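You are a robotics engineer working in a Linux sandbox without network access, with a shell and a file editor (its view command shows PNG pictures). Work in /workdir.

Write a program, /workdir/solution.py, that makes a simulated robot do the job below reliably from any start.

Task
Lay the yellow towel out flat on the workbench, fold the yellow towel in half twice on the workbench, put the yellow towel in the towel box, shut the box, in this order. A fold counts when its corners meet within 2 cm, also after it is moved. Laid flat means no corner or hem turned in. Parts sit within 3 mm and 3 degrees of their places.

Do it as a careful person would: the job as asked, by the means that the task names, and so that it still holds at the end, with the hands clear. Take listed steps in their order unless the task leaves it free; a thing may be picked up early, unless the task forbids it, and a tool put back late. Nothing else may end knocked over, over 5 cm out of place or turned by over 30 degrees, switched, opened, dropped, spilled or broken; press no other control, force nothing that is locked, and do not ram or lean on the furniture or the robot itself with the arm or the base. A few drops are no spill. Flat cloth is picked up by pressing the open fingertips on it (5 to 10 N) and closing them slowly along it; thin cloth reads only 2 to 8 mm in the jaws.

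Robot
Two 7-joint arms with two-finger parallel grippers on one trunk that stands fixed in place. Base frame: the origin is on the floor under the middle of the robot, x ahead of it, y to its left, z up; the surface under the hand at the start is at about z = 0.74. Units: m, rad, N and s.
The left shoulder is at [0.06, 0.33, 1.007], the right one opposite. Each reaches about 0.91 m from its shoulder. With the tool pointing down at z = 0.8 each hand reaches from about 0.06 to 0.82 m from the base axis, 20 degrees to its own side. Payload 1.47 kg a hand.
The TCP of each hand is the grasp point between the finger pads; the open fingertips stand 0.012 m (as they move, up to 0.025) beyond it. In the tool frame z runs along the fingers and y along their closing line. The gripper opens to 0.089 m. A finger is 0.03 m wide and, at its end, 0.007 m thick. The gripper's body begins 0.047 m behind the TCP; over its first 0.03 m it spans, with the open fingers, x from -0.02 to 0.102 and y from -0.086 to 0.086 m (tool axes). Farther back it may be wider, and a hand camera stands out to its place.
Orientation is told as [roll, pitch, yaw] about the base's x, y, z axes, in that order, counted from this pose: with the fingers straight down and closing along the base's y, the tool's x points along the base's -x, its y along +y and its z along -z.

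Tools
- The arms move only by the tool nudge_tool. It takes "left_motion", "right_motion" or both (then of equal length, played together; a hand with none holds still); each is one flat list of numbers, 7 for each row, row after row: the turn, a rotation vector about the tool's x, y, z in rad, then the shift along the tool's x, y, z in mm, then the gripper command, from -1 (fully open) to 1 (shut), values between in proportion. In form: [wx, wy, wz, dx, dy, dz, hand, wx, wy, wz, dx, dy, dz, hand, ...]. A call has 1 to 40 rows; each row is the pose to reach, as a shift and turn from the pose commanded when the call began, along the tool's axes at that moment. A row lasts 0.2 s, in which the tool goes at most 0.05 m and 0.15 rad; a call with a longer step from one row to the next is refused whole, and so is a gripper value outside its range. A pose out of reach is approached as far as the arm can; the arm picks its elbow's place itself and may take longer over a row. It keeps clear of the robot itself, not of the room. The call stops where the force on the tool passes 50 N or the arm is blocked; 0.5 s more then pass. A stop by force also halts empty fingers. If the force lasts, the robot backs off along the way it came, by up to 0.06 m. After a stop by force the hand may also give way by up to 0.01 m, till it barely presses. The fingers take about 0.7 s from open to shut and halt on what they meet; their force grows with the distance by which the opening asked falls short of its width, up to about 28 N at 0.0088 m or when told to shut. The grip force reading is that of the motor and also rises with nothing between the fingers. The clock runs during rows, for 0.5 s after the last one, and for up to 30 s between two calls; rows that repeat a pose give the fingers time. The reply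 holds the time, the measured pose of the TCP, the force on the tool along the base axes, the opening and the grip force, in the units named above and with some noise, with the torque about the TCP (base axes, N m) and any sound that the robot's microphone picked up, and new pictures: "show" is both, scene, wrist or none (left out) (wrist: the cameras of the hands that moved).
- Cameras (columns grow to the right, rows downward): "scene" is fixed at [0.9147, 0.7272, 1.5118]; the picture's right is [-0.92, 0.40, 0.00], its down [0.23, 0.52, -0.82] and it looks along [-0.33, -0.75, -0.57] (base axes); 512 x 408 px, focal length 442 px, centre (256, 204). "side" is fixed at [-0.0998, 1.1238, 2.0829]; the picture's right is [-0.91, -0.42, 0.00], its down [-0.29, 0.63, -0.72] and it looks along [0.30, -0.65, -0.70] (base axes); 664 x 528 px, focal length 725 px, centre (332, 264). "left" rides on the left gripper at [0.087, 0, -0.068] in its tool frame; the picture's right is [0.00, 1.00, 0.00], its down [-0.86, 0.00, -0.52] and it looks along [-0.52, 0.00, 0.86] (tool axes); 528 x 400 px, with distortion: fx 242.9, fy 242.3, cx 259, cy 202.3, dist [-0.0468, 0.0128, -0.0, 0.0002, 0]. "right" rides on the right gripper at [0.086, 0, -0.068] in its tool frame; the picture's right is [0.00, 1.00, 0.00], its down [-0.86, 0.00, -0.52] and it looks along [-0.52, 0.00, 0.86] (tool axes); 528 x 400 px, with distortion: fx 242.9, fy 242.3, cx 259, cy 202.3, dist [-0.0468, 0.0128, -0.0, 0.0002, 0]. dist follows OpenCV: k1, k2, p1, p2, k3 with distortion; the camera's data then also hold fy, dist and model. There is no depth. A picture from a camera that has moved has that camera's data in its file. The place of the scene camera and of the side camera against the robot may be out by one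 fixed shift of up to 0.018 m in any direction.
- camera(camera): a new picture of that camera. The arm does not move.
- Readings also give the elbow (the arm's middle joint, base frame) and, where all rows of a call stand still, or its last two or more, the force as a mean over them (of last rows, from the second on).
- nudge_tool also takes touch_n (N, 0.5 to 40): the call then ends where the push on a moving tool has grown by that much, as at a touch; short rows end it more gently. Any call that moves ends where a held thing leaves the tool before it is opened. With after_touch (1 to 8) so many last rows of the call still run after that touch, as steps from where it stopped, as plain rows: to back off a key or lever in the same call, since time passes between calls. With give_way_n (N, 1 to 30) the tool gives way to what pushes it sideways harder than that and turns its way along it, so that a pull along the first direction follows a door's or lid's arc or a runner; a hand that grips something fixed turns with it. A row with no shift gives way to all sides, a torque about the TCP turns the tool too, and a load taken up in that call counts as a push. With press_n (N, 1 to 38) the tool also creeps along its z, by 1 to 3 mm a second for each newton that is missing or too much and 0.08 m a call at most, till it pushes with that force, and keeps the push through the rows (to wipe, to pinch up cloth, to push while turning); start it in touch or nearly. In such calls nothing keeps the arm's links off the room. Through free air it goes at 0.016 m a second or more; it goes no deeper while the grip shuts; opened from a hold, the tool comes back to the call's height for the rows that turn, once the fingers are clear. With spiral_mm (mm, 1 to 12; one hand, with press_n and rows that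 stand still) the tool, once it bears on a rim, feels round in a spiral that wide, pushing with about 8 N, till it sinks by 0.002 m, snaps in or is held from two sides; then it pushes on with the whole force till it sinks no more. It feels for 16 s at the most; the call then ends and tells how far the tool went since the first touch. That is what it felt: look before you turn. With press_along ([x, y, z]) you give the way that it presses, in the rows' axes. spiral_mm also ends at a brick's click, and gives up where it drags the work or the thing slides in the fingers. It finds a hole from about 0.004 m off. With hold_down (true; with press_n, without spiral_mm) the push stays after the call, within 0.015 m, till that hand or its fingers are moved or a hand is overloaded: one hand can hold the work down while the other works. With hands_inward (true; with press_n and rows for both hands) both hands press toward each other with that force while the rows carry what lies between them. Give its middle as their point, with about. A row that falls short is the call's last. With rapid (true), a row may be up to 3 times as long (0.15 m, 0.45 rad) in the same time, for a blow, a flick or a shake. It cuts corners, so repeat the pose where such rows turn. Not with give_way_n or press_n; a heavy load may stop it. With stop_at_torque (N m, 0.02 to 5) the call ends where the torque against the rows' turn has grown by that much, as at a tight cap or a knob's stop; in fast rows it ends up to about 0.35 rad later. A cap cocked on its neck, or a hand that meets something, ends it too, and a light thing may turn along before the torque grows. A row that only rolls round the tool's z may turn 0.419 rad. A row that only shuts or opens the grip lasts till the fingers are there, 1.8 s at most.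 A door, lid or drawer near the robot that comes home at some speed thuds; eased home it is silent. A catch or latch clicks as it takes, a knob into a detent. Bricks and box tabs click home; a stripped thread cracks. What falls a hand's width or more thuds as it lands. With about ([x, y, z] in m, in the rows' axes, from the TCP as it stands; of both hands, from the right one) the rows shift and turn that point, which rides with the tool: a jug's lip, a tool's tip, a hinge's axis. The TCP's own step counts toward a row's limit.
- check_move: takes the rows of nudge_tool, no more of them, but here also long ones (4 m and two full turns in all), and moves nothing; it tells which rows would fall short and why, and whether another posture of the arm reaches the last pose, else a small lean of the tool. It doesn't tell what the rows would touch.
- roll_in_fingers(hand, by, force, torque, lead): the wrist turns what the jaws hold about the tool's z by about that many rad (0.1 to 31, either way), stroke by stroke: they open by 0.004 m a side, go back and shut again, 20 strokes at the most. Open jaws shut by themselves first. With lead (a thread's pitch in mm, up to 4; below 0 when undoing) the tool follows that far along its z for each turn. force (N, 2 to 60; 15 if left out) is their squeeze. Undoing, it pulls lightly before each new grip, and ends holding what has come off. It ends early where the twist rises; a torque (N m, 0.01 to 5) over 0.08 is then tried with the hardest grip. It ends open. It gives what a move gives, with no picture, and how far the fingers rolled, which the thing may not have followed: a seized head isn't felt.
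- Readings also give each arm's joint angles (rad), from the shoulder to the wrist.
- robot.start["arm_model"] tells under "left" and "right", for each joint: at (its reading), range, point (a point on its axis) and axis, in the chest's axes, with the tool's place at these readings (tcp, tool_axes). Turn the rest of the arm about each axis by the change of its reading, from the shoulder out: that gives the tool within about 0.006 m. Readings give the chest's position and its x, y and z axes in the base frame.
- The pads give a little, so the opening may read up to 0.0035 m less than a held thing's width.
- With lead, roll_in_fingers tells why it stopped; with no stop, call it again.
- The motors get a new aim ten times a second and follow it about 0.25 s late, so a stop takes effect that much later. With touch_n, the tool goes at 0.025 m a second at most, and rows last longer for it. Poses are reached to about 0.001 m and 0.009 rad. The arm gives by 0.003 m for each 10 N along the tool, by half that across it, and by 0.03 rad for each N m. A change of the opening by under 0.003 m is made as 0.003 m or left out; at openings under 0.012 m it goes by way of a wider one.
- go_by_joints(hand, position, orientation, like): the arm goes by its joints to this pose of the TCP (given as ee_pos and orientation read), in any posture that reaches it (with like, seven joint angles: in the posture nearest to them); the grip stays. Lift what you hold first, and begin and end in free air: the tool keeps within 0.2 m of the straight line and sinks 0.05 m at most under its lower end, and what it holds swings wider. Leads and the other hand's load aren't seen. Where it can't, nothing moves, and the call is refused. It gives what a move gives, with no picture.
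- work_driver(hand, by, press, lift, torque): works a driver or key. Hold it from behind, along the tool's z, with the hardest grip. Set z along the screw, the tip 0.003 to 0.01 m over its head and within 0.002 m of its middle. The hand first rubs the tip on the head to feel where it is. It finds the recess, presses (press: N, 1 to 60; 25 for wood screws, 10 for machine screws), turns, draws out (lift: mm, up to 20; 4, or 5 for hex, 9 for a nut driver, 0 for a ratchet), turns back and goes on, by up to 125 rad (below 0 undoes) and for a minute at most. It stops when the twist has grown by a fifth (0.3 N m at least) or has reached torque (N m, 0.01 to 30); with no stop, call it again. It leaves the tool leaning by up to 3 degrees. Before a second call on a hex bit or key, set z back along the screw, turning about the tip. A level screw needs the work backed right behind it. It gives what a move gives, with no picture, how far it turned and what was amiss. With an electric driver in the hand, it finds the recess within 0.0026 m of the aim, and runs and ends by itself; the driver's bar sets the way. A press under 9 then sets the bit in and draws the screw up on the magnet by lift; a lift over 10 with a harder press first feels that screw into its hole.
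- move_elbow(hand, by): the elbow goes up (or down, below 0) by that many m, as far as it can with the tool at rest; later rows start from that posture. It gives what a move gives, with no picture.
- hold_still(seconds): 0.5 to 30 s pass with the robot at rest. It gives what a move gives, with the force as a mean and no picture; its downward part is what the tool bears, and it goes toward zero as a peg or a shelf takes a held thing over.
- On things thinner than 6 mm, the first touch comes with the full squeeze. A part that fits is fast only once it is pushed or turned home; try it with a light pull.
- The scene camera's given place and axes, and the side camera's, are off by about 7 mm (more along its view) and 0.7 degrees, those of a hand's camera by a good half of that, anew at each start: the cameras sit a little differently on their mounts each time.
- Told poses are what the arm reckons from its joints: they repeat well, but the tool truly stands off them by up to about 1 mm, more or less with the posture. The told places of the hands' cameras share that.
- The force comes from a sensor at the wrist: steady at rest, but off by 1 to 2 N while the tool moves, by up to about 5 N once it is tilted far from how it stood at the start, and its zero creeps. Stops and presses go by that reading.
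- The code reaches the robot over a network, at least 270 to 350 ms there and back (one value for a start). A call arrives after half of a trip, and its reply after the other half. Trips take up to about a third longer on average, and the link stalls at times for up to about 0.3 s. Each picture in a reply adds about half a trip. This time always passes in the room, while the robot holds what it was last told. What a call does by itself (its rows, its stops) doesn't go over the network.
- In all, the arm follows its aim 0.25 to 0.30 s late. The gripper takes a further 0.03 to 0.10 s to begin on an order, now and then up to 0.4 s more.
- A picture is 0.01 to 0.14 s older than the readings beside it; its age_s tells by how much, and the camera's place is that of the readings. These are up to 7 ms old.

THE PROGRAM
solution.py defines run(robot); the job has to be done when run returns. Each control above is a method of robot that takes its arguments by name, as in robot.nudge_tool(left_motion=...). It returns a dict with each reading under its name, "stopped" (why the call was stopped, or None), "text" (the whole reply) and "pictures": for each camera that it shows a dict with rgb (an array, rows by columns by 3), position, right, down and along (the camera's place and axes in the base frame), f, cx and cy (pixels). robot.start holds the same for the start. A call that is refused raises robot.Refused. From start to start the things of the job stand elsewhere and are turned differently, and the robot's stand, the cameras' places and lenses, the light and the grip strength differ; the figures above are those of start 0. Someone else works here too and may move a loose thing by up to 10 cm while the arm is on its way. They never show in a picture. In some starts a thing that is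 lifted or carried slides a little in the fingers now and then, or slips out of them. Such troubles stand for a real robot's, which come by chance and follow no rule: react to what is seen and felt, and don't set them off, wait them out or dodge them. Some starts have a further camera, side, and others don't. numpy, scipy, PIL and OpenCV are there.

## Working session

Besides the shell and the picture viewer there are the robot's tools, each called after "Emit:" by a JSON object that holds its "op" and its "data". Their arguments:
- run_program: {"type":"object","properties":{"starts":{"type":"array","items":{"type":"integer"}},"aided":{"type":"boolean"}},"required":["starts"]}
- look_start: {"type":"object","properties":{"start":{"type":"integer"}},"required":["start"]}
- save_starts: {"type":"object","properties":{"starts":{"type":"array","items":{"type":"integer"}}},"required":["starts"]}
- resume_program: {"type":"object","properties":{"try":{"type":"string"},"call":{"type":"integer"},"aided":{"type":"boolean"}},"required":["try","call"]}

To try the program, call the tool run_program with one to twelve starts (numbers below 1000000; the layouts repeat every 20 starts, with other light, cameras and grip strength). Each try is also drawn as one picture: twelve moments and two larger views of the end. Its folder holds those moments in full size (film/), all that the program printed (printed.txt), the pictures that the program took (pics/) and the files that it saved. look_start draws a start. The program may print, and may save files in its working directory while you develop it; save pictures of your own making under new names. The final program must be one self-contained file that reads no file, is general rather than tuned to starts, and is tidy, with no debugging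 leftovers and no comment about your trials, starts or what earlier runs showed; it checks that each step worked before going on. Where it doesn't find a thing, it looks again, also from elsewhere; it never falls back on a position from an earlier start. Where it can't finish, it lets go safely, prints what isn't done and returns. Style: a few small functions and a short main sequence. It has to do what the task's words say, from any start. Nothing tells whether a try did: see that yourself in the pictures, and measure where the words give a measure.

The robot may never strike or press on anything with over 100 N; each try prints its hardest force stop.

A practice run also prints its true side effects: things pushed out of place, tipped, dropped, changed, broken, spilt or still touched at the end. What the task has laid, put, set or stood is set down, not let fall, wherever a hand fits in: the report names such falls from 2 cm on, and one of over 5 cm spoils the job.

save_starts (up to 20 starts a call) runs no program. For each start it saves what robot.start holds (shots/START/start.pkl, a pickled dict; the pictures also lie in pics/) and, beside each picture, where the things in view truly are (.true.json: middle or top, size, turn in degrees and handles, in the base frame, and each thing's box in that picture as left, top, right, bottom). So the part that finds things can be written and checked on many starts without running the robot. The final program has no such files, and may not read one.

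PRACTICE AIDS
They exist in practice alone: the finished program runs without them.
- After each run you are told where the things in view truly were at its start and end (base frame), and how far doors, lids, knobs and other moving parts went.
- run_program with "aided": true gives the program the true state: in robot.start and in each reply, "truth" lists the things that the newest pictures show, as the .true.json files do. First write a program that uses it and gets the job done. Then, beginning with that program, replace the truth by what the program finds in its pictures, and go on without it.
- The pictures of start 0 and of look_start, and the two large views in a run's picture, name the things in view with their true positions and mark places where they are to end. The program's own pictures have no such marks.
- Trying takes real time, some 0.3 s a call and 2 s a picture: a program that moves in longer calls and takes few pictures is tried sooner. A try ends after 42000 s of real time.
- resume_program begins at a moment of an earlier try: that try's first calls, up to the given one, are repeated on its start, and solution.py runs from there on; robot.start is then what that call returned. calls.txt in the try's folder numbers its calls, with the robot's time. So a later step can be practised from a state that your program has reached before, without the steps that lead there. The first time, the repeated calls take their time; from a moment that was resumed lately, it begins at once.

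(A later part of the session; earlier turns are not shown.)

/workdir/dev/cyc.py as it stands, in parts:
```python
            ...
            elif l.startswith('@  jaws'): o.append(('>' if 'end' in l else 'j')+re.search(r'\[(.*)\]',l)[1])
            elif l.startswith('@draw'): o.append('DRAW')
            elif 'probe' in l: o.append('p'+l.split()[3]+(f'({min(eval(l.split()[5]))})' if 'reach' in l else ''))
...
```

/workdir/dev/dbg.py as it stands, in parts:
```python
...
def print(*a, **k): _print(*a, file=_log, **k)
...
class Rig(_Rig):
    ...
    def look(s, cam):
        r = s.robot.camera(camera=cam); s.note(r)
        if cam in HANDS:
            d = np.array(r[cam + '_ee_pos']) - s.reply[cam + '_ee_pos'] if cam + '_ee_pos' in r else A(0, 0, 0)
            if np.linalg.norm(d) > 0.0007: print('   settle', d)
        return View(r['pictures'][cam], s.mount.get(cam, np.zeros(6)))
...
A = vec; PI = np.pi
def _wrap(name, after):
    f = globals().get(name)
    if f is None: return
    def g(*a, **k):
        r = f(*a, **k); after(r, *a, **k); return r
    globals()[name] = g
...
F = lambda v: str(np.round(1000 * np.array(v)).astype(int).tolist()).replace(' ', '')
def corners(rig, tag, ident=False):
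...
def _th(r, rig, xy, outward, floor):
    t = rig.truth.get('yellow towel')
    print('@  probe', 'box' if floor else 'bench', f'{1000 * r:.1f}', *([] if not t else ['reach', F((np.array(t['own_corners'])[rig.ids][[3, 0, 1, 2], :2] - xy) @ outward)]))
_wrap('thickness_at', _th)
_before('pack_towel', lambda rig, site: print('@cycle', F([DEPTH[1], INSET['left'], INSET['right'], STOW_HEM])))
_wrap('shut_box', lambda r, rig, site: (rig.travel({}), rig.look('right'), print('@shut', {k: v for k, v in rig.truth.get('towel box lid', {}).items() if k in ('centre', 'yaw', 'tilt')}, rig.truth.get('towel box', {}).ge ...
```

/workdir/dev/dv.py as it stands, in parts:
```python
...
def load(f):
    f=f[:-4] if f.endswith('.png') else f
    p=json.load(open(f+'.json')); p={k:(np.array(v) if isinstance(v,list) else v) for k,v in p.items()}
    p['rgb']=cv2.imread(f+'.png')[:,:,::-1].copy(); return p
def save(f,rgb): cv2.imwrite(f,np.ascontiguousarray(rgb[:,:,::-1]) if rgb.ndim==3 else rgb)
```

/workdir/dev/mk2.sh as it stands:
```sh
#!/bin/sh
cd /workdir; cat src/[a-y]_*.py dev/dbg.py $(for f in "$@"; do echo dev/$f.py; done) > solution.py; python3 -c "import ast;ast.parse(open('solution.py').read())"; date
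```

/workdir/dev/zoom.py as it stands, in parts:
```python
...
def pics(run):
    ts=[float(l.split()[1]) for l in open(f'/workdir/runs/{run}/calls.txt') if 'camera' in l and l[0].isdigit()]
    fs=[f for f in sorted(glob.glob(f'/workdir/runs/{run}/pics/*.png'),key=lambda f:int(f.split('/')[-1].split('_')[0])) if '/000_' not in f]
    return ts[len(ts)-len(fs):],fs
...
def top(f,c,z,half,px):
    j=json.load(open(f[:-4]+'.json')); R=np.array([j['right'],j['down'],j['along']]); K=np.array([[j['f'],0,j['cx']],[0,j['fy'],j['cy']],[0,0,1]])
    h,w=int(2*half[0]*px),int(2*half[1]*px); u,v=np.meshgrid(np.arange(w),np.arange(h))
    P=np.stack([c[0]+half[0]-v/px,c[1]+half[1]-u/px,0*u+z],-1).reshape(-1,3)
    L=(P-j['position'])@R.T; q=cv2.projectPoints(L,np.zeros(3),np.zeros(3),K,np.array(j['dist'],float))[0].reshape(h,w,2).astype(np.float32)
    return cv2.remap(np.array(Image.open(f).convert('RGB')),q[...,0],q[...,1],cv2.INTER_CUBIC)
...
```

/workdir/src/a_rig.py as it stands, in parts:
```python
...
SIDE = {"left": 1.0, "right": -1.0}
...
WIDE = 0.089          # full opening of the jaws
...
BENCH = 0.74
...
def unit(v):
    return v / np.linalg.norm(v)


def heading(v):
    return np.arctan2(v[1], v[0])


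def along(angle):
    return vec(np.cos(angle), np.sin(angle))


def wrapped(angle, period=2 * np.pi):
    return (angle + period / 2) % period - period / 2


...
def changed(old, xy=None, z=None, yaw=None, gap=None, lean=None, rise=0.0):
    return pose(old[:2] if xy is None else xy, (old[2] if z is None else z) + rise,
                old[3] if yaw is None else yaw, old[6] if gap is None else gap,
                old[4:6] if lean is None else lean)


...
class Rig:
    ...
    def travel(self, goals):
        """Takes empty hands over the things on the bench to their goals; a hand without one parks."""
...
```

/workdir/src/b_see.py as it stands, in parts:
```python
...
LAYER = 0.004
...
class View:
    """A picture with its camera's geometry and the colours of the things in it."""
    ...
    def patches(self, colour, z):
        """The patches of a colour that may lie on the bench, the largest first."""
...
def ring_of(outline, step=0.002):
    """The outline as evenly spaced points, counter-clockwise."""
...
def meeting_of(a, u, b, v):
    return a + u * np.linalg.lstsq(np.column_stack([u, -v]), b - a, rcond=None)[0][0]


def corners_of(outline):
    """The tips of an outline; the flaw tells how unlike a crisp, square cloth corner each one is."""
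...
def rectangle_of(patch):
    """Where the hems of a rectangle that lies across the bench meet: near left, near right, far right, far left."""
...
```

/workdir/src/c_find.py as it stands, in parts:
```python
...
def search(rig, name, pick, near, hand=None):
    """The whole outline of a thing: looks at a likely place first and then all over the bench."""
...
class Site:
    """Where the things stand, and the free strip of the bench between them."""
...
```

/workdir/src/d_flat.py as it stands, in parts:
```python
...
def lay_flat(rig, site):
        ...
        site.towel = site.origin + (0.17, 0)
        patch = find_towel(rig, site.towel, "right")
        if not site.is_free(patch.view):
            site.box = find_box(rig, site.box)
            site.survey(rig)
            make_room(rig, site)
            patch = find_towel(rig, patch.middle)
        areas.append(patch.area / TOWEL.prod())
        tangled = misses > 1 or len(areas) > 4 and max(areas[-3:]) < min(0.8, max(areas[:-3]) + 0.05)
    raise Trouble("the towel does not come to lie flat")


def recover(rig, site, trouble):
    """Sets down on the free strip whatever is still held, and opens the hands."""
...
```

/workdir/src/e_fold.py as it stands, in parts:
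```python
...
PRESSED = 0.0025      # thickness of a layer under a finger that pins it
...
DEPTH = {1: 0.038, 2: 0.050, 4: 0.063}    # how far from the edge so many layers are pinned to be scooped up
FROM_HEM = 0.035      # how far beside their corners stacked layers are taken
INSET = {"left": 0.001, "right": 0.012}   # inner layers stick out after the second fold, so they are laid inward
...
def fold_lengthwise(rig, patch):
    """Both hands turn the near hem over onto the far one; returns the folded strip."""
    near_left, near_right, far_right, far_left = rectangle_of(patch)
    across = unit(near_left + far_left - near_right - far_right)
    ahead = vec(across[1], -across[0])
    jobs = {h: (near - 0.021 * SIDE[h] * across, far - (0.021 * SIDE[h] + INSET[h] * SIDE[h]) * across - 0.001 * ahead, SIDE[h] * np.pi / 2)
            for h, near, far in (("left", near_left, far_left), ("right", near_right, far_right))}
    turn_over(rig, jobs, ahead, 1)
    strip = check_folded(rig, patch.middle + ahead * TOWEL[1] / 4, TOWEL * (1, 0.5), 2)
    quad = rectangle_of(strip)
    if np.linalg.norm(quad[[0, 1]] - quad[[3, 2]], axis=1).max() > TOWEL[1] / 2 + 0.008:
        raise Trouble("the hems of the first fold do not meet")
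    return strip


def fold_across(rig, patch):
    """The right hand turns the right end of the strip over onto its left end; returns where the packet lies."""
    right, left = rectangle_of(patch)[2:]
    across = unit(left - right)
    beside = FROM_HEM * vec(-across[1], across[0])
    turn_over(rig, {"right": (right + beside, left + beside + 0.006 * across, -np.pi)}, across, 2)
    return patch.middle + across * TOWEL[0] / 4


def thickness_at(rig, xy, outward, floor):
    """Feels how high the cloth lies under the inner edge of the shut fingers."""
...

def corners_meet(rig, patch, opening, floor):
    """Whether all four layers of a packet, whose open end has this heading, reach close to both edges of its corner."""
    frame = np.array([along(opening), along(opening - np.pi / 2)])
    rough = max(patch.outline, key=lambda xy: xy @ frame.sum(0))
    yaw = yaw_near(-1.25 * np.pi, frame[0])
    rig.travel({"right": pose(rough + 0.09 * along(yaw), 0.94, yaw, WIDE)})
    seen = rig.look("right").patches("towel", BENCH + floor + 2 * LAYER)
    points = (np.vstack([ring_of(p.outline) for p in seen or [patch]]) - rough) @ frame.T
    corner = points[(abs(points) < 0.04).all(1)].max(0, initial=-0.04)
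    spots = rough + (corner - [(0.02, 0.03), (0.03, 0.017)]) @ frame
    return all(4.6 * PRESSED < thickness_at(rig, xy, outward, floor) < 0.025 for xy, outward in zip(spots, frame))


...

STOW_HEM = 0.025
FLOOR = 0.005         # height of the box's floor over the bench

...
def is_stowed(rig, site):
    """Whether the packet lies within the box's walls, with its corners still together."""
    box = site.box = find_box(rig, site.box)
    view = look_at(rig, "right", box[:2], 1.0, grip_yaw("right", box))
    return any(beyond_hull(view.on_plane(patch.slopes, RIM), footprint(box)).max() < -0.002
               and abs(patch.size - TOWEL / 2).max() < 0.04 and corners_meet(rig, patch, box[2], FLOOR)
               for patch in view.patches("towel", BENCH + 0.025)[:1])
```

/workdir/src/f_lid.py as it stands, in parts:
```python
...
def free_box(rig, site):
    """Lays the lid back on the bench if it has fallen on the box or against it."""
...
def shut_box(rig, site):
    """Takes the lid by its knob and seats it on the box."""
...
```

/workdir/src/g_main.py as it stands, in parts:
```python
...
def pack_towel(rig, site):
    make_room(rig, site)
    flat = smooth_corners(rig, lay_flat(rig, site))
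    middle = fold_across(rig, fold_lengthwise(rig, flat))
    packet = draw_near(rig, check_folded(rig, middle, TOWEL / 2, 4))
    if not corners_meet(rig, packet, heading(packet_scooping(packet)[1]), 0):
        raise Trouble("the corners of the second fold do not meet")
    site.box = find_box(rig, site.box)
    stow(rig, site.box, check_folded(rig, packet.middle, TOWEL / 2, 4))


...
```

```bash
cd /workdir && cat > dev/reg.py <<'E'
import glob,re,sys,numpy as np
np.set_printoptions(precision=2,suppress=True,linewidth=200)
R=[]
for f in sorted(sum((glob.glob(f'/workdir/runs/{a}_*/log.txt') for a in sys.argv[1:]),[])):
    st=re.search(r'start(\d+)',f)[1]
    for c in open(f).read().split('@cycle')[1:]:
        if '@fold1' not in c: continue
        par=eval(c.split('\n')[0]); a,b=c.split('== fold_lengthwise')
        tr=lambda s,k: np.array(eval(re.findall(r'true (\[\[\S+)',s)[k]))*1000
        qd=lambda s: np.array(eval(re.findall(r'quad (\S+)',s)[0]))*1000
        C=tr(a,-1); ids=[np.argmax(C[:,:2]@w) for w in ((-1,1),(-1,-1),(1,-1),(1,1))]
        r=dict(st=st,par=par,C0=C[ids],Q0=qd(b),C1=tr(b,0)[ids],j=[eval(x) for x in re.findall(r'jaws (?:end )?(\[.*\])',b)],run=f.split('/')[-2][:3])
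        if '@fold2' in b:
            d=b.split('== fold_across')[1]; r.update(Q1=qd(d),C2=tr(d,0)[ids])
        R.append(r)
I=lambda v: ' '.join(f'{x:3.0f}' for x in np.ravel(v))
if __name__=='__main__':
  print('st | seen-true NL NR FR FL (ahead,left) | z NL NR | len near far L R | far corners moved FR FL | A2, B2-B1 (less inset) | jaws')
  for r in R:
    C,Q,D=r['C0'][:,:2],r['Q0'],r['C1'][:,:2]; n=np.linalg.norm
    print(r['st'],'|',' ,'.join(I(e) for e in Q-C),'|',I(r['C0'][:2,2]-743),'|',I([n(C[0]-C[1]),n(C[2]-C[3]),n(C[0]-C[3]),n(C[1]-C[2])]),'|',I((D-C)[2:]),'|',I(D[0]-D[3]+(0,r['par'][1])),',',I(D[1]-D[2]-(0,r['par'][2])),'|',r['j'][0])
E
python3 dev/reg.py 061 063; grep -A1 "press" runs/063_start69/log.txt | grep -B1 probe | grep -v "^--" | paste - - | cut -c1-120; grep -A1 "press" runs/063_start67/log.txt | grep -B1 probe | grep -v "^--" | paste - - | cut -c1-120
```

```text
st | seen-true NL NR FR FL (ahead,left) | z NL NR | len near far L R | far corners moved FR FL | A2, B2-B1 (less inset) | jaws
40 |  -9   2 , -7  -3 ,  2  -1 ,  3   0 |  15   5 | 388 396 270 272 |  -6  -1  -5   1 |   1   1 ,   2   0 | [5, 6]
41 |  -4   3 ,  0   0 ,  5   0 ,  4  -3 |   7   0 | 390 400 273 263 |   1   1  -4   1 |   3  -5 ,  -3   0 | [5, 6]
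43 |  -5   5 , -6  -3 ,  7  -1 ,  4  -2 |   8  12 | 390 399 272 272 |  -4   1  -5  -2 |  -1  -9 ,   3   3 | [8, 5]
45 |  -4  -2 , -6  -3 ,  3  -6 ,  3  -1 |   2   5 | 389 397 274 271 | -11  -2  -3  -3 |  -7   6 ,   4  -4 | [5, 5]
49 |  -4   1 , -6   2 ,  3   2 ,  5   1 |  11   0 | 391 398 272 274 |  -9   0   0  -1 |   1   5 ,   4   1 | [7, 5]
51 |  -1   4 , -5  -1 ,  3   0 ,  4  -4 |   0   0 | 390 401 271 276 |  -2   1  -3   1 |   0 -13 , -17  -9 | [11, 3]
51 |   5  -2 , -3  -2 ,  2   1 ,  7   0 |   0   7 | 385 398 273 275 |  -8   1   1   1 |  -1   3 ,   3   1 | [7, 5]
52 |  -7  -1 ,-10  -2 ,  0  -6 ,  1  -2 |   1  12 | 392 397 272 273 |  -1   2   3  -2 |  -1  -4 ,   1  -9 | [6, 7]
53 |  -3  -4 ,-11  -1 ,  2   2 ,  2   3 |   3   4 | 395 397 278 271 |   4   2  -6   0 |  -3   3 ,  20  19 | [7, 6]
53 |  -5   3 , -7  -3 ,  3  -2 ,  4   1 |   4  12 | 389 399 273 275 |  -9  -2  -8  -2 | -11   1 ,   6  -1 | [6, 4]
55 |  -3   4 , -7  -5 ,  5  -4 ,  3  -4 |   0  13 | 391 395 276 274 |  -6  -1  -4   0 |  -3  -9 ,   1   1 | [8, 7]
57 |  -5   7 , -7  -5 ,  6  -3 ,  4  -5 |  10  13 | 387 399 272 273 |  -6   0  -5   0 |  -3  -7 ,   2   0 | [6, 6]
58 |  -9   1 , -8  -6 ,  3   0 ,  2   2 |  12   9 | 388 395 270 273 |  11   7  -3   1 |  -1   2 ,  24  29 | [5, 6]
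58 |  -6  -2 , -4 -10 ,  4  -1 ,  4   2 |   5   7 | 392 397 276 276 |  -8   0  -3   0 |   2   3 ,   3   5 | [5, 4]
62 |  -4   2 , -9   2 ,  5   0 ,  5   4 |   3   2 | 394 399 277 267 |  26   5  -5   0 |   2   3 ,  13  -3 | [6, 6]
62 |  -6   3 ,-11   4 ,  6  -2 ,  4   4 |  11   3 | 391 396 275 261 |  26   5 -12   1 |   1   1 ,  12  -1 | [3, 6]
64 |   0  -5 , -7   2 ,  2   0 ,  2   1 |   4   3 | 391 399 279 272 |  -9   0  -4  -1 |  -1   7 ,   7  -3 | [6, 8]
64 |  -4   4 , -2  -2 ,  4   1 ,  3  -5 |   9   1 | 388 401 273 273 |   1   1  -5   0 |  -2  -9 ,  -6   7 | [4, 12]
66 | -14   0 , -6  -1 ,  3  -2 ,  1  -1 |   4   9 | 392 401 268 276 |  -8   0   5  -5 |   3   1 ,   1  -4 | [5, 5]
66 |  -7   7 , -3  -1 ,  4  -1 ,  2   0 |  10   3 | 384 398 270 279 |  -3   0  -3   0 |  -5  -2 ,  -2  -3 | [6, 7]
67 |  -3   3 ,-11   2 ,  2   2 ,  2   3 |   3   2 | 391 398 277 268 |  29   9  -8   0 |  -2   1 ,   9  -6 | [5, 7]
67 |  -4   1 , -2   0 ,  2   1 ,  3   3 |   0   3 | 391 397 278 270 |  -5  -1  -2   1 |  -4   1 ,   0   0 | [6, 5]
68 |  -1   3 , -8  -2 ,  6  -2 ,  3  -2 |   0  12 | 389 398 275 272 |  -6  -2  -4  -2 |  -2  -2 ,   0  -1 | [5, 4]
68 |  -5  -1 , -4  -8 ,  4   0 ,  4   2 |   4   5 | 390 398 276 275 |  -4   3  -8   3 |   4  -1 ,   2   0 | [5, 5]
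69 |  -7   0 , -6   1 ,  1   5 ,  1   0 |  14   2 | 391 397 272 270 |  -4   2  -3   0 |  -4   4 ,  -2   1 | [7, 6]
69 |  -5   5 , -5  -6 ,  5   1 ,  1  -4 |  10  15 | 380 393 273 272 |  -9  -2  -2   1 |  -4  -5 ,  10   7 | [5, 6]
70 |  -4   3 ,  0  -1 ,  5  -1 ,  4  -3 |   0   9 | 387 401 274 269 |  -7  -2  -3  -3 |  -5  -1 ,   3   6 | [6, 5]
70 |  -5   2 , -4   2 ,  4   0 ,  4  -2 |   0   2 | 391 399 269 277 |  -3   0   0  -5 |   9   2 ,   3  -1 | [8, 6]
73 |  -8   3 , -7  -4 ,  0   1 ,  2   3 |  14   7 | 391 392 273 267 |  -4   1  -7   3 |   0   0 ,   1   1 | [5, 6]
73 |  -7   1 , -7   0 ,  4   0 ,  2   1 |  10   3 | 391 399 273 268 | -12   1  -4  -1 |  -2   6 ,  10  -4 | [5, 5]
74 |  -4   2 , -6  -2 ,  3  -1 ,  5   0 |  10   6 | 388 400 272 273 |  15   2  -4   0 |   1   4 ,  19   2 | [5, 4]
74 |  -7   2 , -6  -3 ,  3  -2 ,  3  -2 |   5  12 | 390 397 273 277 |  -3   0  -3   1 |  -4 -11 ,  -1  -1 | [4, 6]
76 |  -5   1 , -5   4 ,  3  -1 ,  1  -1 |   2   4 | 398 399 274 277 |  -4   2  -1   1 |   0  -4 ,   1  -6 | [6, 6]
76 |  -7   4 , -3  -2 ,  0   3 ,  5   0 |  12   0 | 387 399 273 277 |   1  10  -7   0 |   3  -3 ,  15   2 | [3, 8]
79 |  -5  -2 , -2  -1 ,  2   4 ,  1   0 |  12   6 | 390 397 272 274 |  -5   0  -4   0 |  -2   5 ,   5   4 | [6, 10]
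79 |   0   0 , -2   5 ,  4   3 ,  0  -3 |   5   0 | 387 399 275 274 |  -4   1  -2  -3 |  -6   5 ,  -1   0 | [7, 6]
    press [-2] [np.float64(5.2)]	@  probe bench 10.4 reach [10,14,9,3]
    press [-2] [np.float64(4.9)]	@  probe bench 11.7 reach [17,13,14,0]
    press [-2] [np.float64(5.1)]	@  probe box 11.5 reach [10,18,17,10]
    press [-2] [np.float64(6.0)]	@  probe box 11.4 reach [14,10,8,2]
    press [-2] [np.float64(5.5)]	@  probe bench 11.9 reach [19,16,14,8]
    press [-2] [np.float64(5.5)]	@  probe bench 11.1 reach [13,8,15,10]
    press [-2] [np.float64(4.9)]	@  probe box 12.2 reach [17,18,14,13]
    press [-1] [np.float64(5.8)]	@  probe box 10.8 reach [18,4,14,14]
    press [-1] [np.float64(4.8)]	@  probe bench 13.2 reach [4,5,19,3]
    press [-2] [np.float64(4.9)]	@  probe bench 14.3 reach [16,16,16,7]
    press [-2] [np.float64(5.3)]	@  probe box 10.1 reach [6,2,18,0]
    press [-2] [np.float64(5.3)]	@  probe box 13.3 reach [18,14,8,6]
    press [-2] [np.float64(5.5)]	@  probe bench 14.6 reach [9,10,15,9]
    press [-2] [np.float64(4.9)]	@  probe bench 14.4 reach [16,15,16,14]
    press [-2] [np.float64(5.3)]	@  probe box 13.5 reach [13,10,18,10]
    press [-2] [np.float64(5.5)]	@  probe box 13.2 reach [15,12,12,9]
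```

```bash
cd /workdir && ls runs/063_start73/pics | head -8; ls runs/063_start73/pics | wc -l; ls runs/061_start41/pics | wc -l; cat dev/inbox.py | head -30; grep -c camera runs/063_start73/calls.txt; cat runs/063_start73/pics/$(ls runs/063_start73/pics | grep json | tail -1)
```

```text
000_left.json
000_left.png
000_right.json
000_right.png
000_scene.json
000_scene.png
000_side.json
000_side.png
110
0
import glob,re,sys,json,numpy as np,cv2
sys.path.insert(0,'/workdir/dev')
from zoom import pics,top
from PIL import Image,ImageDraw
ims=[]
for f in sorted(glob.glob(f'/workdir/runs/{sys.argv[1]}_*/log.txt'),key=lambda f:int(re.search(r'start(\d+)',f)[1])):
    run=f.split('/')[-2]; L=open(f).read().split('\n'); ts,fs=pics(run); ts=np.array(ts)
    for i,l in enumerate(L):
        if l.startswith('@box '):
            t=float(re.search(r't=(\d+)',l)[1]); b=next(x for x in L[i::-1] if x.startswith('    box ['))
            c=np.array(re.search(r'\[(.*?)\]',b)[1].split(),float)
            k=int(np.argmin(np.abs(ts-t-.4)))+int(sys.argv[2]) if len(sys.argv)>2 else 0
            im=Image.fromarray(top(fs[k],c[:2],.775,(.15,.125),1000)); ImageDraw.Draw(im).text((2,2),run[4:]+' '+(re.findall(r'MAX \d+',l) or [''])[0]+f' yaw {np.degrees(c[2]):.0f}',fill=(255,0,0)); ims.append(np.array(im))
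n=6
while len(ims)%n: ims.append(ims[0]*0)
Image.fromarray(np.vstack([np.hstack(ims[i:i+n]) for i in range(0,len(ims),n)])).save('/workdir/v/m.png')
51
{"position": [0.4666, -0.5348, 1.0864], "right": [-0.0089, -1.0, -0.0014], "down": [-0.8579, 0.0069, 0.5138], "along": [-0.5137, 0.0058, -0.8579], "f": 242.9, "cx": 259.0, "cy": 202.3, "fy": 242.3, "dist": [-0.0468, 0.0128, -0.0, 0.0002, 0], "model": "radial", "age_s": 0.116}ls: cannot access 'runs/061_start41/pics': No such file or directory
```

```bash
cd /workdir && sed -n 1,14p dev/zoom.py | cut -c1-220; cat > dev/harvest.py <<'E'
"""saves outlines + truth of fold pictures: dev/data/RUN.pkl"""
import glob,re,sys,json,pickle,os,numpy as np
from PIL import Image
sys.path.insert(0,'/workdir/dev')
from zoom import pics
os.makedirs('/workdir/dev/data',exist_ok=True)
R=[]
for f in sorted(glob.glob(f'/workdir/runs/{sys.argv[1]}_*/log.txt')):
    run=f.split('/')[-2]; T=open(f).read(); ts,fs=pics(run); ts=np.array(ts)
    m=re.findall(r'mount \[(.*?)\]',T)
    if not m: continue
    mount=np.array(m[-1].split(),float)
    def pic(s,k):
        t=float(re.findall(r'\[towel\] t=(\S+)',s)[k]); p=fs[int(np.argmin(abs(ts-t-.4)))]
        p=p if p.endswith('.png') else p+'.png'
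        return dict(json.load(open(p[:-4]+'.json')),rgb=np.array(Image.open(p).convert('RGB')))
    for c in T.split('@cycle')[1:]:
        if '@fold1' not in c: continue
        par=eval(c.split('\n')[0]); a,b=c.split('== fold_lengthwise')
        tr=lambda s,k: np.array(eval(re.findall(r'true (\[\[\S+)',s)[k]))*1000
        qd=lambda s: np.array(eval(re.findall(r'quad (\S+)',s)[0]))*1000
        C=tr(a,-1); ids=[np.argmax(C[:,:2]@w) for w in ((-1,1),(-1,-1),(1,-1),(1,1))]
        r=dict(run=run,mount=mount,par=par,C0=C[ids],Q0=qd(b),C1=tr(b,0)[ids],P0=pic(a,-1),P1=pic(b,0),j=[eval(x) for x in re.findall(r'jaws (?:end )?(\[.*\])',b)])
        if '@fold2' in b:
            d=b.split('== fold_across')[1]; r.update(Q1=qd(d),C2=tr(d,0)[ids],P2=pic(d,0))
        R.append(r)
pickle.dump(R,open(f'/workdir/dev/data/{sys.argv[1]}.pkl','wb')); print(len(R))
E
python3 dev/harvest.py 063
cat > dev/est.py <<'E'
import glob,pickle,numpy as np
exec(''.join(open(f).read() for f in sorted(glob.glob('/workdir/src/[a-y]_*.py'))))
np.set_printoptions(precision=1,suppress=True,linewidth=200)
R=sum((pickle.load(open(f,'rb')) for f in sorted(glob.glob('/workdir/dev/data/*.pkl'))),[])
def rect(patch,lo,hi,mode='line'):
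    left = along(wrapped(patch.yaw - np.pi / 2, np.pi) + np.pi / 2)
    frame = np.array([(left[1], -left[0]), left]); ring = (ring_of(patch.outline) - patch.middle) @ frame.T
    q=(rectangle_of(patch)-patch.middle)@frame.T; out=[]
    for c,signs in zip(q,((-1, 1), (-1, -1), (1, -1), (1, 1))):
        inset=(c-ring)*signs
        hems=[ring[(abs(inset[:,k])<np.minimum(.025,inset[:,1-k]-.002))&(inset[:,1-k]>lo)&(inset[:,1-k]<hi)] for k in (0,1)]
        if mode=='line':
            (a,u,_),(b,v,_)=map(line_through,hems); out.append(meeting_of(a,u,b,v))
        else: out.append([hems[0][:,0].mean(),hems[1][:,1].mean()])
    return 1000*(patch.middle+np.array(out)@frame)
def tips(p):
    T=np.array([c.tip for c in corners_of(p.outline)]); return 1000*np.array([T[np.argmin(np.linalg.norm(T-q,axis=1))] for q in rectangle_of(p)])
if __name__=='__main__':
  for r in R: r['p']=View(r['P0'],r['mount']).patches('towel',BENCH+LAYER)[0]
  def frame(Q):
    ac=unit(Q[0]+Q[3]-Q[1]-Q[2]); return np.array([(ac[1],-ac[0]),ac])
  E={'now':lambda r:1000*rectangle_of(r['p']),'truth':lambda r:r['C0'][:,:2],'tips':lambda r:tips(r['p'])}
  for lo,hi,m in ((.01,.05,'line'),(.015,.07,'line'),(.01,.03,'mean'),(.02,.06,'mean'),(.03,.1,'mean')): E[f'{m}{lo}-{hi}']=lambda r,lo=lo,hi=hi,m=m:rect(r['p'],lo,hi,m)
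  E['none']=lambda r:np.array([(-1,1),(-1,-1),(1,-1),(1,1)])*(138,200)@frame(r['Q0'])
  for name,e in E.items():
    O=[]
    for r in R:
        Q,N,D=r['Q0'],e(r),r['C1'][:,:2]; F=frame(Q)
        O.append(np.r_[(D[0]-D[3]+(Q[0]-Q[3])-(N[0]-N[3]))@F.T+(0,r['par'][1]),(D[1]-D[2]+(Q[1]-Q[2])-(N[1]-N[2]))@F.T-(0,r['par'][2])])
    O=np.array(O); ok=np.array([(r['C1']-r['C0'])[2,0]<3 for r in R]); print(f'{name:16}',O[ok].mean(0),O[ok].std(0))
E
python3 dev/est.py
```

```text
import glob,re,sys,json,numpy as np,cv2
from PIL import Image,ImageDraw
def pics(run):
    ts=[float(l.split()[1]) for l in open(f'/workdir/runs/{run}/calls.txt') if 'camera' in l and l[0].isdigit()]
    fs=[f for f in sorted(glob.glob(f'/workdir/runs/{run}/pics/*.png'),key=lambda f:int(f.split('/')[-1].split('_')[0])) if '/000_' not in f]
    return ts[len(ts)-len(fs):],fs
def pic_at(run,t):
    ts,fs=pics(run); return fs[int(np.argmin(np.abs(np.array(ts)-t)))]
def top(f,c,z,half,px):
    j=json.load(open(f[:-4]+'.json')); R=np.array([j['right'],j['down'],j['along']]); K=np.array([[j['f'],0,j['cx']],[0,j['fy'],j['cy']],[0,0,1]])
    h,w=int(2*half[0]*px),int(2*half[1]*px); u,v=np.meshgrid(np.arange(w),np.arange(h))
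    P=np.stack([c[0]+half[0]-v/px,c[1]+half[1]-u/px,0*u+z],-1).reshape(-1,3)
    L=(P-j['position'])@R.T; q=cv2.projectPoints(L,np.zeros(3),np.zeros(3),K,np.array(j['dist'],float))[0].reshape(h,w,2).astype(np.float32)
    return cv2.remap(np.array(Image.open(f).convert('RGB')),q[...,0],q[...,1],cv2.INTER_CUBIC)
22
now              [-1.3 -0.2  2.6  0.3] [3.8 4.8 5.1 3.7]
truth            [-8.8  2.  -4.9 -1.2] [3.8 3.8 5.7 3.1]
tips             [-6.9  0.6 -3.4  0.4] [3.8 4.6 5.6 4.2]
line0.01-0.05    [-4.8  0.1 -1.1  0.9] [3.9 4.1 5.6 4.4]
line0.015-0.07   [-2.7 -0.9  0.4  0.7] [3.8 4.2 5.3 3.6]
mean0.01-0.03    [-4.9 -0.5 -1.1  1.8] [3.8 3.6 5.2 3.9]
mean0.02-0.06    [-5.1 -0.8 -1.2  2.8] [4.  3.6 5.5 4.4]
mean0.03-0.1     [-7.8 -0.6 -3.4  3.8] [4.3 5.  5.9 6.6]
none             [-6.1 -1.1 -2.   4.5] [4.1 7.3 6.5 8.7]
```

```bash
cd /workdir && cat > dev/reg2.py <<'E'
import sys; sys.argv=['','061','063']+sys.argv[1:]
sys.path.insert(0,'/workdir/dev')
from reg import *
print('st | seenR-B1, seenL-A1 | A2-A1, B2-B1 before | zB1 zB2 | A1 moved | B1-A1 less over | (B2-B1) after | jaws | B1-seenL-over')
rows=[]
for r in R:
    if 'C2' not in r: continue
    C,Q,D=r['C1'],r['Q1'],r['C2'][:,:2]; over={'061':0,'063':6}.get(r['run'],2); z=C[:,2]-743; C=C[:,:2]
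    rows.append((r['j'][2][0],r['st'],'|',I(Q[2]-C[2]),',',I(Q[3]-C[3]),'|',I(C[0]-C[3]),',',I(C[1]-C[2]),'|',I(z[[2,1]]),'|',I(D[3]-C[3]),'|',I(D[2]-D[3]-(0,over)),'|',I(D[1]-D[2]),'|',r['j'][2:4],I(D[2]-Q[3]-(0,over))))
for r in sorted(rows): print(*r[1:])
E
python3 dev/reg2.py
```

```text
st | seenR-B1, seenL-A1 | A2-A1, B2-B1 before | zB1 zB2 | A1 moved | B1-A1 less over | (B2-B1) after | jaws | B1-seenL-over
45 |   2  -2 ,   2   1 |  -7   1 ,   4   7 |   5   8 |  -2   6 |   0 -10 |   4  17 | [[8], [7]]  -4  -5
55 |   4   3 ,   3  -4 |  -3 -14 ,   1  12 |   0   7 |  -2   3 |  12 -28 | -19  22 | [[8], [6]]   7 -21
64 |   5   7 ,   3  -8 |  -2 -10 ,  -6  19 |   0  13 |  -7  -4 |   2 -12 | -13   5 | [[8], [7]]  -8  -8
64 |   8   2 ,   3   6 |  -1   6 ,   7   9 |   1   6 |   3  -6 |  -9   7 |  10   0 | [[8], [7]]  -9  -5
67 |   3   5 ,   1   4 |  -4   0 ,   0  12 |   2   8 |   2   0 |  -2  -7 |   2   7 | [[8], [7]]  -1 -11
68 |   4   2 ,   3   1 |   4  -2 ,   2  12 |   0   9 |  -3  -3 |   4 -11 |  -1  19 | [[8], [8]]  -2 -15
73 |   3   4 ,   2   1 |   0  -1 ,   1  13 |   2   6 |   0   1 |   0 -13 |   2   6 | [[8], [8]]  -2 -13
73 |  12   1 ,   2   6 |  -2   5 ,  10   8 |   6   6 |   0  -6 |  -6  -2 |   6   9 | [[8], [8]]  -8 -14
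79 |   4   6 ,   0   4 |  -2   4 ,   5  16 |   3   6 |   3  -8 |  -6  -4 |   6   6 | [[8], [7]]  -3 -16
49 |   4   4 ,   3   0 |   1   0 ,   4  12 |   8  14 |   8  -6 |   0  -7 |   6   5 | [[9], [7]]   5 -13
70 |   6   4 ,   2   0 |  -5  -2 ,   3  18 |   0   6 |   3  -8 | -10  -7 |   5   4 | [[9], [8]]  -9 -15
70 |   7   5 ,  12  -8 |   9   1 ,   3  11 |   0  11 |  -1  -3 |   5 -17 |   0  12 | [[9], [8]]  -8 -12
76 |   2   4 ,   1  -3 |   0  -5 ,   1   6 |   0  11 |   3  -7 |   0  -5 |  -5  15 | [[9], [8]]   2  -9
41 |   3   9 ,   4  -3 |   3 -10 ,  -3  11 |   0  14 |   4  -3 |  -2 -12 |  -5  18 | [[10], [9]]  -2 -12
43 |   5   4 ,   4  -4 |  -1 -14 ,   3  14 |   0   7 |  -3  -1 |  -1 -11 |  -3   9 | [[10], [8]]  -8  -8
52 |   0   1 ,   2  -4 |  -1  -9 ,   1   2 |   1   7 |   3  -2 |   0 -16 |  -2  18 | [[10], [8]]   1 -14
58 |   4   1 ,   3  -1 |   2  -2 ,   3  16 |   0   8 |   1  -4 |  -5  -8 |   6  -2 | [[10], [8]]  -7 -11
67 |  13   5 ,   1   4 |  -2   0 ,   9   6 |   2   5 |  -4   3 |  -8  -8 |   6  17 | [[10], [8]] -13  -9
69 |  10   7 ,   3  -8 |  -4  -6 ,  10  19 |   0   7 |  -4  -2 |  -3 -17 |   5   6 | [[10], [8]] -10 -11
79 |   2   7 ,   1   6 |  -6   4 ,  -1  12 |   1  15 |   3  -3 |  -3  -4 |  -7  18 | [[10], [9]]  -1 -13
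40 |   3   2 ,   2  -3 |   1  -4 ,   2  11 |   0   9 |  -1   1 |   4 -15 |   1  10 | [[11], [10]]   1 -11
51 |   2   3 ,   6  -3 |  -1  -2 ,   3  12 |   6   9 |   4  -4 |   1 -12 |   4  11 | [[11], [10]]  -1 -13
66 |   3   6 ,   2  -2 |  -5  -3 ,  -2   9 |   0  15 |   2   4 |  -2  -4 | -10  15 | [[11], [9]]  -2   2
74 |   2   6 ,   3  -5 |  -4 -12 ,  -1  11 |   0   6 |  -5   9 |   1  -6 |  -8  11 | [[11], [9]]  -7   8
53 |   6   5 ,   4  -2 | -11  -4 ,   6  10 |   0   4 |   4  -4 |  -3 -12 |   3  14 | [[12], [9]]  -3 -14
68 |   3   4 ,   3  -2 |  -2  -3 ,   0  11 |   0   6 |  -7   9 |   4 -11 | -13  12 | [[12], [10]]  -6   0
57 |   4   5 ,   3  -5 |  -3 -12 ,   2  11 |   0   6 |   1   1 |  -2 -19 |  -2  15 | [[13], [10]]  -4 -13
69 |   0   5 ,   1   3 |  -4   3 ,  -2  13 |   0   6 |  -1   4 | -16 -15 |  13   8 | [[14], [13]] -18 -14
76 |  17   8 ,   5  -2 |   3  -4 ,  15  14 |   2  11 |  -1   3 | -18 -18 |  17  13 | [[14], [13]] -24 -13
```

```bash
cd /workdir && grep "seen\|true \[\[" runs/063_start60/log.txt | sed -n 7,16p | cut -c1-220; python3 - <<'E'
import sys; sys.path.insert(0,'dev')
from zoom import *
ts,fs=pics('063_start60')
ims=[top(f,(.44,-.2),.744,(.18,.25),1000) for f in (fs[-17],fs[-10],fs[-1])]
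Image.fromarray(np.hstack(ims)).save('v/m.png')
E
```

```text
    seen a=0.593 size=[0.4488 0.2554] mid=[ 0.4303 -0.2014] clear=1.00 (0.519,-0.163)f0.9c2@0 (0.301,0.017)f4.6c3@35 (0.310,-0.377)f3.0c1@80 (0.400,-0.429)f2.5c1@71 (0.564,-0.286)f1.2c0@1
    true [[0.564,-0.286,0.743],[0.388,-0.359,0.759],[0.519,-0.163,0.743],[0.332,0.0,0.77]] top 0.781 open 0.58 [191, 250, 236, 369, 131, 364]
    seen a=0.967 size=[0.4068 0.2875] mid=[ 0.4392 -0.1934] clear=1.00 (0.567,-0.001)f1.0c2@1 (0.289,-0.019)f3.6c3@23 (0.301,-0.388)f0.9c0@4 (0.578,-0.393)f0.6c1@1
    true [[0.304,-0.386,0.749],[0.577,-0.393,0.743],[0.567,-0.001,0.743],[0.311,-0.028,0.759]] top 0.769 open 0.99 [273, 258, 392, 358, 466, 452]
    seen a=0.958 size=[0.4063 0.2825] mid=[ 0.4404 -0.2004] clear=1.00 (0.513,0.002)f2.4c3@54 (0.299,-0.010)f1.1c2@8 (0.307,-0.404)f0.7c1@5 (0.584,-0.399)f1.1c0@1
    true [[0.583,-0.399,0.743],[0.31,-0.4,0.753],[0.305,-0.015,0.754],[0.516,-0.052,0.742]] top 0.763 open 0.98 [273, 215, 385, 353, 474, 405]
    seen a=0.944 size=[0.4067 0.2815] mid=[ 0.4451 -0.2046] clear=1.00 (0.517,-0.002)f2.6c3@58 (0.303,-0.014)f1.0c2@7 (0.305,-0.400)f1.0c1@1 (0.581,-0.408)f1.1c0@0
    true [[0.581,-0.408,0.743],[0.306,-0.399,0.747],[0.31,-0.016,0.752],[0.525,-0.06,0.742]] top 0.762 open 0.96 [275, 220, 383, 352, 477, 404]
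    seen a=0.949 size=[0.4074 0.282 ] mid=[ 0.4437 -0.2059] clear=1.00 (0.517,-0.004)f2.7c3@58 (0.306,-0.011)f0.7c2@6 (0.302,-0.402)f1.1c1@2 (0.579,-0.411)f1.1c0@2
    true [[0.577,-0.412,0.743],[0.303,-0.4,0.747],[0.31,-0.015,0.751],[0.526,-0.062,0.742]] top 0.763 open 0.96 [274, 221, 385, 354, 478, 405]
```

View /workdir/v/m.png

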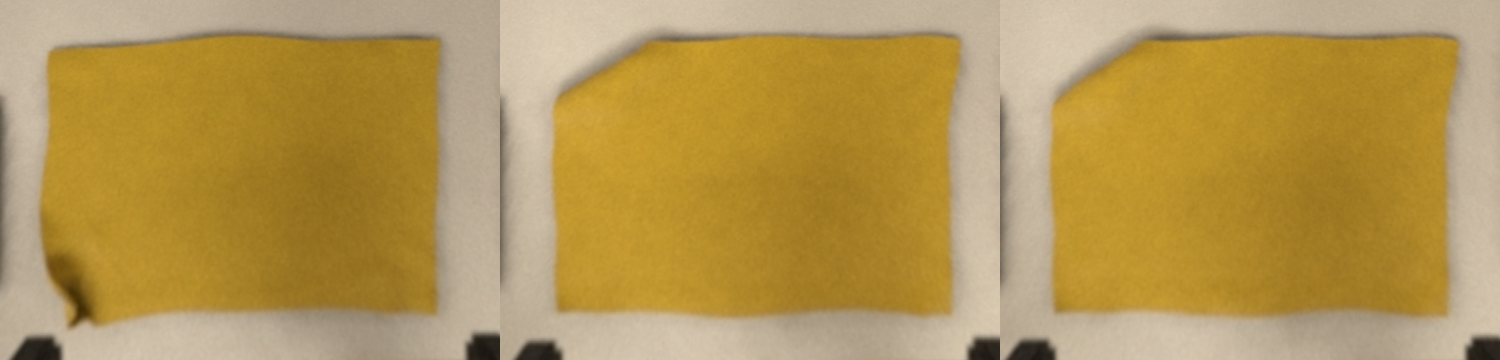

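```bash
cd /workdir && cat > dev/thr.py <<'E'
import sys; sys.argv=['','061','063']+sys.argv[1:]
sys.path.insert(0,'/workdir/dev')
from reg import *
rng=np.random.default_rng(0)
def sample(left,right,over,ahead):
    S=[]
    for r in R:
        if 'C2' not in r: continue
        D=r['C2'][:,:2]-r['C2'][3,:2]; o={'061':0,'063':6}.get(r['run'],2)
        D[0,1]+=r['par'][1]-left; D[1,1]+=r['par'][2]-right; D[1:3,1]+=over-o+.5*(r['par'][1]-left); D[1:3,0]+=ahead
        S+=[D+rng.normal(0,1.3,(4,2)) for _ in range(200)]
    S=np.array(S); return S,np.linalg.norm(S[:,:,None]-S[:,None],axis=3).max((1,2))
for p in ((1,12,6,0),(3,12,2,0),(3,12,2,2),(1,12,2,2),(1,12,4,2),(1,12,0,2),(1,14,4,2),(1,10,2,2),(1,16,5,2)):
    S,M=sample(*p); print(p,round(M.mean(),1),round((M<=20).mean(),2),round((M<=16).mean(),2))
S,M=sample(1,12,3,2); P=np.ptp(S,axis=1)+rng.normal(0,2,(len(S),2))
for a in (20,18,17,16):
    for s in (17,15,13):
        ok=(P[:,1]<a-2.5)&(P[:,0]<s-1.5); print(a,s,f'pass {ok.mean():.2f} >20 {(M[ok]>20).mean():.3f} >18 {(M[ok]>18).mean():.3f}')
E
python3 dev/thr.py
cat > dev/est2.py <<'E'
import sys; sys.path.insert(0,'/workdir/dev')
from est import *
def loc(patch,lo=.01,hi=.04):
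    left = along(wrapped(patch.yaw - np.pi / 2, np.pi) + np.pi / 2)
    frame = np.array([(left[1], -left[0]), left]); ring = (ring_of(patch.outline) - patch.middle) @ frame.T; out=[]
    for signs in ((-1, 1), (-1, -1), (1, -1), (1, 1)):
        inset=(ring[np.argmax(ring@signs)]-ring)*signs
        out.append([ring[(inset[:,k]<inset[:,1-k])&(inset[:,1-k]>lo)&(inset[:,1-k]<hi),k].mean() for k in (0,1)])
    return 1000*(patch.middle+np.array(out)@frame)
n=np.linalg.norm
O=[]
for r in R:
    Q,N,D=r['Q0'],loc(View(r['P0'],r['mount']).patches('towel',BENCH+LAYER)[0]),r['C1'][:,:2]
    if (r['C1']-r['C0'])[2,0]<3: O.append(np.r_[D[0]-D[3]+(Q[0]-Q[3])-(N[0]-N[3])+(0,r['par'][1]),D[1]-D[2]+(Q[1]-Q[2])-(N[1]-N[2])-(0,r['par'][2])])
    p=View(r['P1'],r['mount']).patches('towel',BENCH+2*LAYER)[0]; A,B=1000*rectangle_of(p),loc(p)
    print(r['run'][9:],D[0]-D[3],D[1]-D[2],'W',n(A[[0,1]]-A[[3,2]],axis=1),n(B[[0,1]]-B[[3,2]],axis=1),'loc-line',(B-A)[2:].ravel())
print(np.mean(O,0),np.std(O,0))
E
python3 dev/est2.py
```

```text
(1, 12, 6, 0) 15.6 0.78 0.55
(3, 12, 2, 0) 15.7 0.83 0.54
(3, 12, 2, 2) 15.5 0.85 0.54
(1, 12, 2, 2) 15.3 0.86 0.55
(1, 12, 4, 2) 15.2 0.84 0.58
(1, 12, 0, 2) 16.0 0.84 0.52
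(1, 14, 4, 2) 14.2 0.91 0.67
(1, 10, 2, 2) 16.4 0.75 0.48
(1, 16, 5, 2) 13.4 0.92 0.76
20 17 pass 0.74 >20 0.024 >18 0.108
20 15 pass 0.69 >20 0.019 >18 0.094
20 13 pass 0.60 >20 0.015 >18 0.083
18 17 pass 0.62 >20 0.009 >18 0.055
18 15 pass 0.58 >20 0.005 >18 0.042
18 13 pass 0.51 >20 0.003 >18 0.031
17 17 pass 0.55 >20 0.008 >18 0.036
17 15 pass 0.52 >20 0.004 >18 0.024
17 13 pass 0.46 >20 0.003 >18 0.014
16 17 pass 0.49 >20 0.005 >18 0.022
16 15 pass 0.46 >20 0.003 >18 0.014
16 13 pass 0.41 >20 0.001 >18 0.005
62 [2. 2.] [13.  9.] W [137.7 150.2] [137.5 145.4] loc-line [-6.2  3.5 -0.6  3.9]
62 [1. 0.] [12. 11.] W [135.3 151.7] [136.3 145.7] loc-line [-6.9  3.9 -0.1  3.9]
64 [-1.  6.] [7. 9.] W [136.1 144.3] [136.1 140.1] loc-line [-1.3  3.3  1.  -0.9]
64 [ -2. -10.] [-6. 19.] W [136.6 139.2] [137.2 140.1] loc-line [-1.4  0.  -0.9  3.9]
66 [3. 0.] [1. 8.] W [148.4 136.9] [142.4 137.6] loc-line [ 1.  -2.9 -4.7 -2.1]
66 [-5. -3.] [-2.  9.] W [139.1 138. ] [137.7 136.3] loc-line [-0.6  1.  -1.1  3.2]
67 [-2.  0.] [9. 6.] W [137.4 144.9] [137.6 141.9] loc-line [-3.7 -0.   0.1  4.2]
67 [-4.  0.] [ 0. 12.] W [138.2 138.4] [137.9 139.8] loc-line [0.5 2.4 1.4 1.2]
68 [-2. -3.] [ 0. 11.] W [140.5 136.7] [139.6 137.5] loc-line [ 0.7  1.8 -1.8  3.3]
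68 [ 4. -2.] [ 2. 12.] W [137.9 139.3] [137.4 140.1] loc-line [0.2 1.8 1.9 1.5]
69 [-4.  3.] [-2. 13.] W [135.5 134.4] [137.4 136.9] loc-line [1.5 1.5 1.8 1.4]
69 [-4. -6.] [10. 19.] W [136.7 134.8] [138.  134.9] loc-line [ 0.3  2.3 -0.8  4.6]
70 [-5. -2.] [ 3. 18.] W [137.6 138.8] [136.3 137.2] loc-line [-1.6  2.  -0.8  1.5]
70 [9. 1.] [ 3. 11.] W [141.9 140.4] [140.5 138.3] loc-line [-2.3  0.2 -1.4  8.2]
73 [ 0. -1.] [ 1. 13.] W [135.7 139.2] [137.5 140. ] loc-line [1.1 1.9 2.5 2.2]
73 [-2.  5.] [10.  8.] W [139.  146.2] [138.6 141.3] loc-line [-1.5  3.6  1.3  0.1]
74 [1. 3.] [19. 14.] W [138.2 153.2] [137.3 146. ] loc-line [-7.8  8.8 -0.6  3.9]
74 [ -4. -12.] [-1. 11.] W [137.6 136.4] [138.  136.4] loc-line [-0.5 -1.2 -1.9  4. ]
76 [ 0. -5.] [1. 6.] W [136.8 135.9] [138.4 136.7] loc-line [ 1.3 -2.4  0.1 -1.3]
76 [ 3. -4.] [15. 14.] W [135.9 141.3] [134.7 141.1] loc-line [-2.2 -3.7 -2.8  0.1]
79 [-2.  4.] [ 5. 16.] W [133.7 137.1] [135.  137.7] loc-line [1.  2.3 2.1 1. ]
79 [-6.  4.] [-1. 12.] W [137.7 132.2] [137.3 135. ] loc-line [ 1.8 -1.7  0.2 -5.4]
[-4.6 -0.7 -1.   2.1] [4.  3.6 5.3 4.3]
```

```bash
cd /workdir && python3 - <<'E'
def sub(f,a,b,n=1):
    s=open(f).read(); assert s.count(a)==n,(f,a,s.count(a)); open(f,'w').write(s.replace(a,b))
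f='src/e_fold.py'
sub(f,'STOW_HEM = 0.025\n','')
sub(f,'STOW_HEM','FROM_HEM',3)
sub(f,' * across - 0.001 * ahead, SIDE',' * across, SIDE')
sub(f,'(right + beside, left + beside + 0.006 * across, -np.pi)','(right + beside, left + 0.93 * beside + 0.003 * across, -np.pi)')
sub(f,'''def corners_meet(rig, patch, opening, floor):
    """Whether all four layers of a packet, whose open end has this heading, reach close to both edges of its corner."""''','''def corners_meet(rig, patch, opening, floor, layers, slack):
    """Whether all layers reach to within slack of both edges of the corner that lies clockwise of a heading."""''')
sub(f,'BENCH + floor + 2 * LAYER)','BENCH + floor + layers * LAYER / 2)')
sub(f,'''    spots = rough + (corner - [(0.02, 0.03), (0.03, 0.017)]) @ frame
    return all(4.6 * PRESSED < thickness_at(rig, xy, outward, floor) < 0.025 for xy, outward in zip(spots, frame))
''','''    inside, *spots = rough + (corner - [(0.04, 0.045), (slack[0], 0.03), (0.03, slack[1])]) @ frame
    full = (thickness_at(rig, inside, frame[0], floor) + (layers + 1.2) * PRESSED) / 2
    return all(full - 0.55 * PRESSED < thickness_at(rig, xy, outward, floor) < 2 * full for xy, outward in zip(spots, frame))
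''')
sub(f,'corners_meet(rig, patch, box[2], FLOOR)','corners_meet(rig, patch, box[2], FLOOR, 4, (0.018, 0.016))')
sub('src/g_main.py','[1]), 0):','[1]), 0, 4, (0.018, 0.015)):')
sub('src/d_flat.py','min(0.8, max(areas[:-3]) + 0.05)','max(areas[:-3]) + 0.05')
sub('dev/dbg.py','STOW_HEM','FROM_HEM')
sub('dev/dbg.py',"F((np.array(t['own_corners'])[rig.ids][[3, 0, 1, 2], :2] - xy) @ outward)","F([(c - xy) @ outward for c in np.array(t['own_corners'])[rig.ids][[3, 0, 1, 2], :2] if np.linalg.norm(c - xy) < .2])")
E
cat > dev/m12.py <<'E'
_ft = find_towel
class Late(Exception): pass
def find_towel(rig, near, hand=None, layers=1):
    if layers == 1 and rig.reply['time_s'] > LATE: raise Late
    return _ft(rig, near, hand, layers)
LATE = 1150
_cm = corners_meet
def corners_meet(*a):
    """logs both probes always"""
    global all
    import builtins
    all = lambda g: builtins.all(list(g))
    try: r = _cm(*a)
    finally: del all
    print('@  meet', r)
    return True
_wrap('fold_lengthwise', lambda strip, rig, p: corners_meet(rig, strip, wrapped(strip.yaw - PI / 2, PI), 0, 2, (0.017, 0.021)))
def run(robot):
    rig = Rig(robot); site = Site(rig); ok = False
    for k in range(8):
        if rig.reply['time_s'] > LATE - 170: break
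        ok = False
        try:
            pack_towel(rig, site); ok = is_stowed(rig, site)
            rig.travel({'right': changed(rig.aim['right'], z=0.9, gap=WIDE)}); rig.look('right'); corners(rig, 'boxend')
        except Trouble as trouble: recover(rig, site, trouble)
        except Late: break
    for k in range(3 * ok):
        try: k and free_box(rig, site); shut_box(rig, site); break
        except Trouble as trouble: recover(rig, site, trouble)
    rig.travel({})
E
cat > dev/m13.py <<'E'
def run(robot):
    rig = Rig(robot); rig.aside['right'] = -0.535
    p = find_towel(rig, A(.5, -.15), 'right', 2)
    print('@', corners_meet(rig, p, wrapped(p.yaw - PI / 2, PI), 0, 2, (0.017, 0.021)))
E
sed -i "s/            elif l.startswith('@draw')/            elif l.startswith('@  meet'): o.append('OK' if 'True' in l else 'NO')\n&/" dev/cyc.py
dev/mk2.sh m13; grep -m1 "@fold1" runs/063_start73/log.txt; grep camera runs/063_start73/calls.txt | tr '\n' ' ' | cut -c1-600
```

```text
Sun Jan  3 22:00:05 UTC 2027
@fold1  A2 [0,-1,6] B2-B1 [1,13,4] zA1 0 top 14 t=234
2 6.2 s camera 4 8.2 s camera 6 9.9 s camera 8 13.9 s camera 10 17.9 s camera 12 22.0 s camera 14 26.2 s camera 16 28.9 s camera 18 32.4 s camera 20 35.0 s camera 28 52.4 s camera 30 56.0 s camera 32 57.9 s camera 41 87.2 s camera 50 114.0 s camera 62 151.6 s camera 74 186.1 s camera 80 204.4 s camera 90 234.7 s camera 100 257.8 s camera 102 260.1 s camera 112 283.4 s camera 114 288.3 s camera 126 324.7 s camera 128 326.7 s camera 130 333.1 s camera 140 352.7 s camera 142 356.3 s camera 144 359.4 s camera 153 387.6 s camera 165 424.1 s camera 167 426.0 s camera 181 466.6 s camera 193 499.4 s c
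```

```bash
cd /workdir && cat > dev/m13.py <<'E'
def run(robot):
    rig = Rig(robot); site = Site(rig); site.towel = site.origin + (0.17, 0)
    pack_towel(rig, site); print('@', is_stowed(rig, site))
E
dev/mk2.sh m12 m13
```

```text
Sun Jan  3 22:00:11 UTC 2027
```

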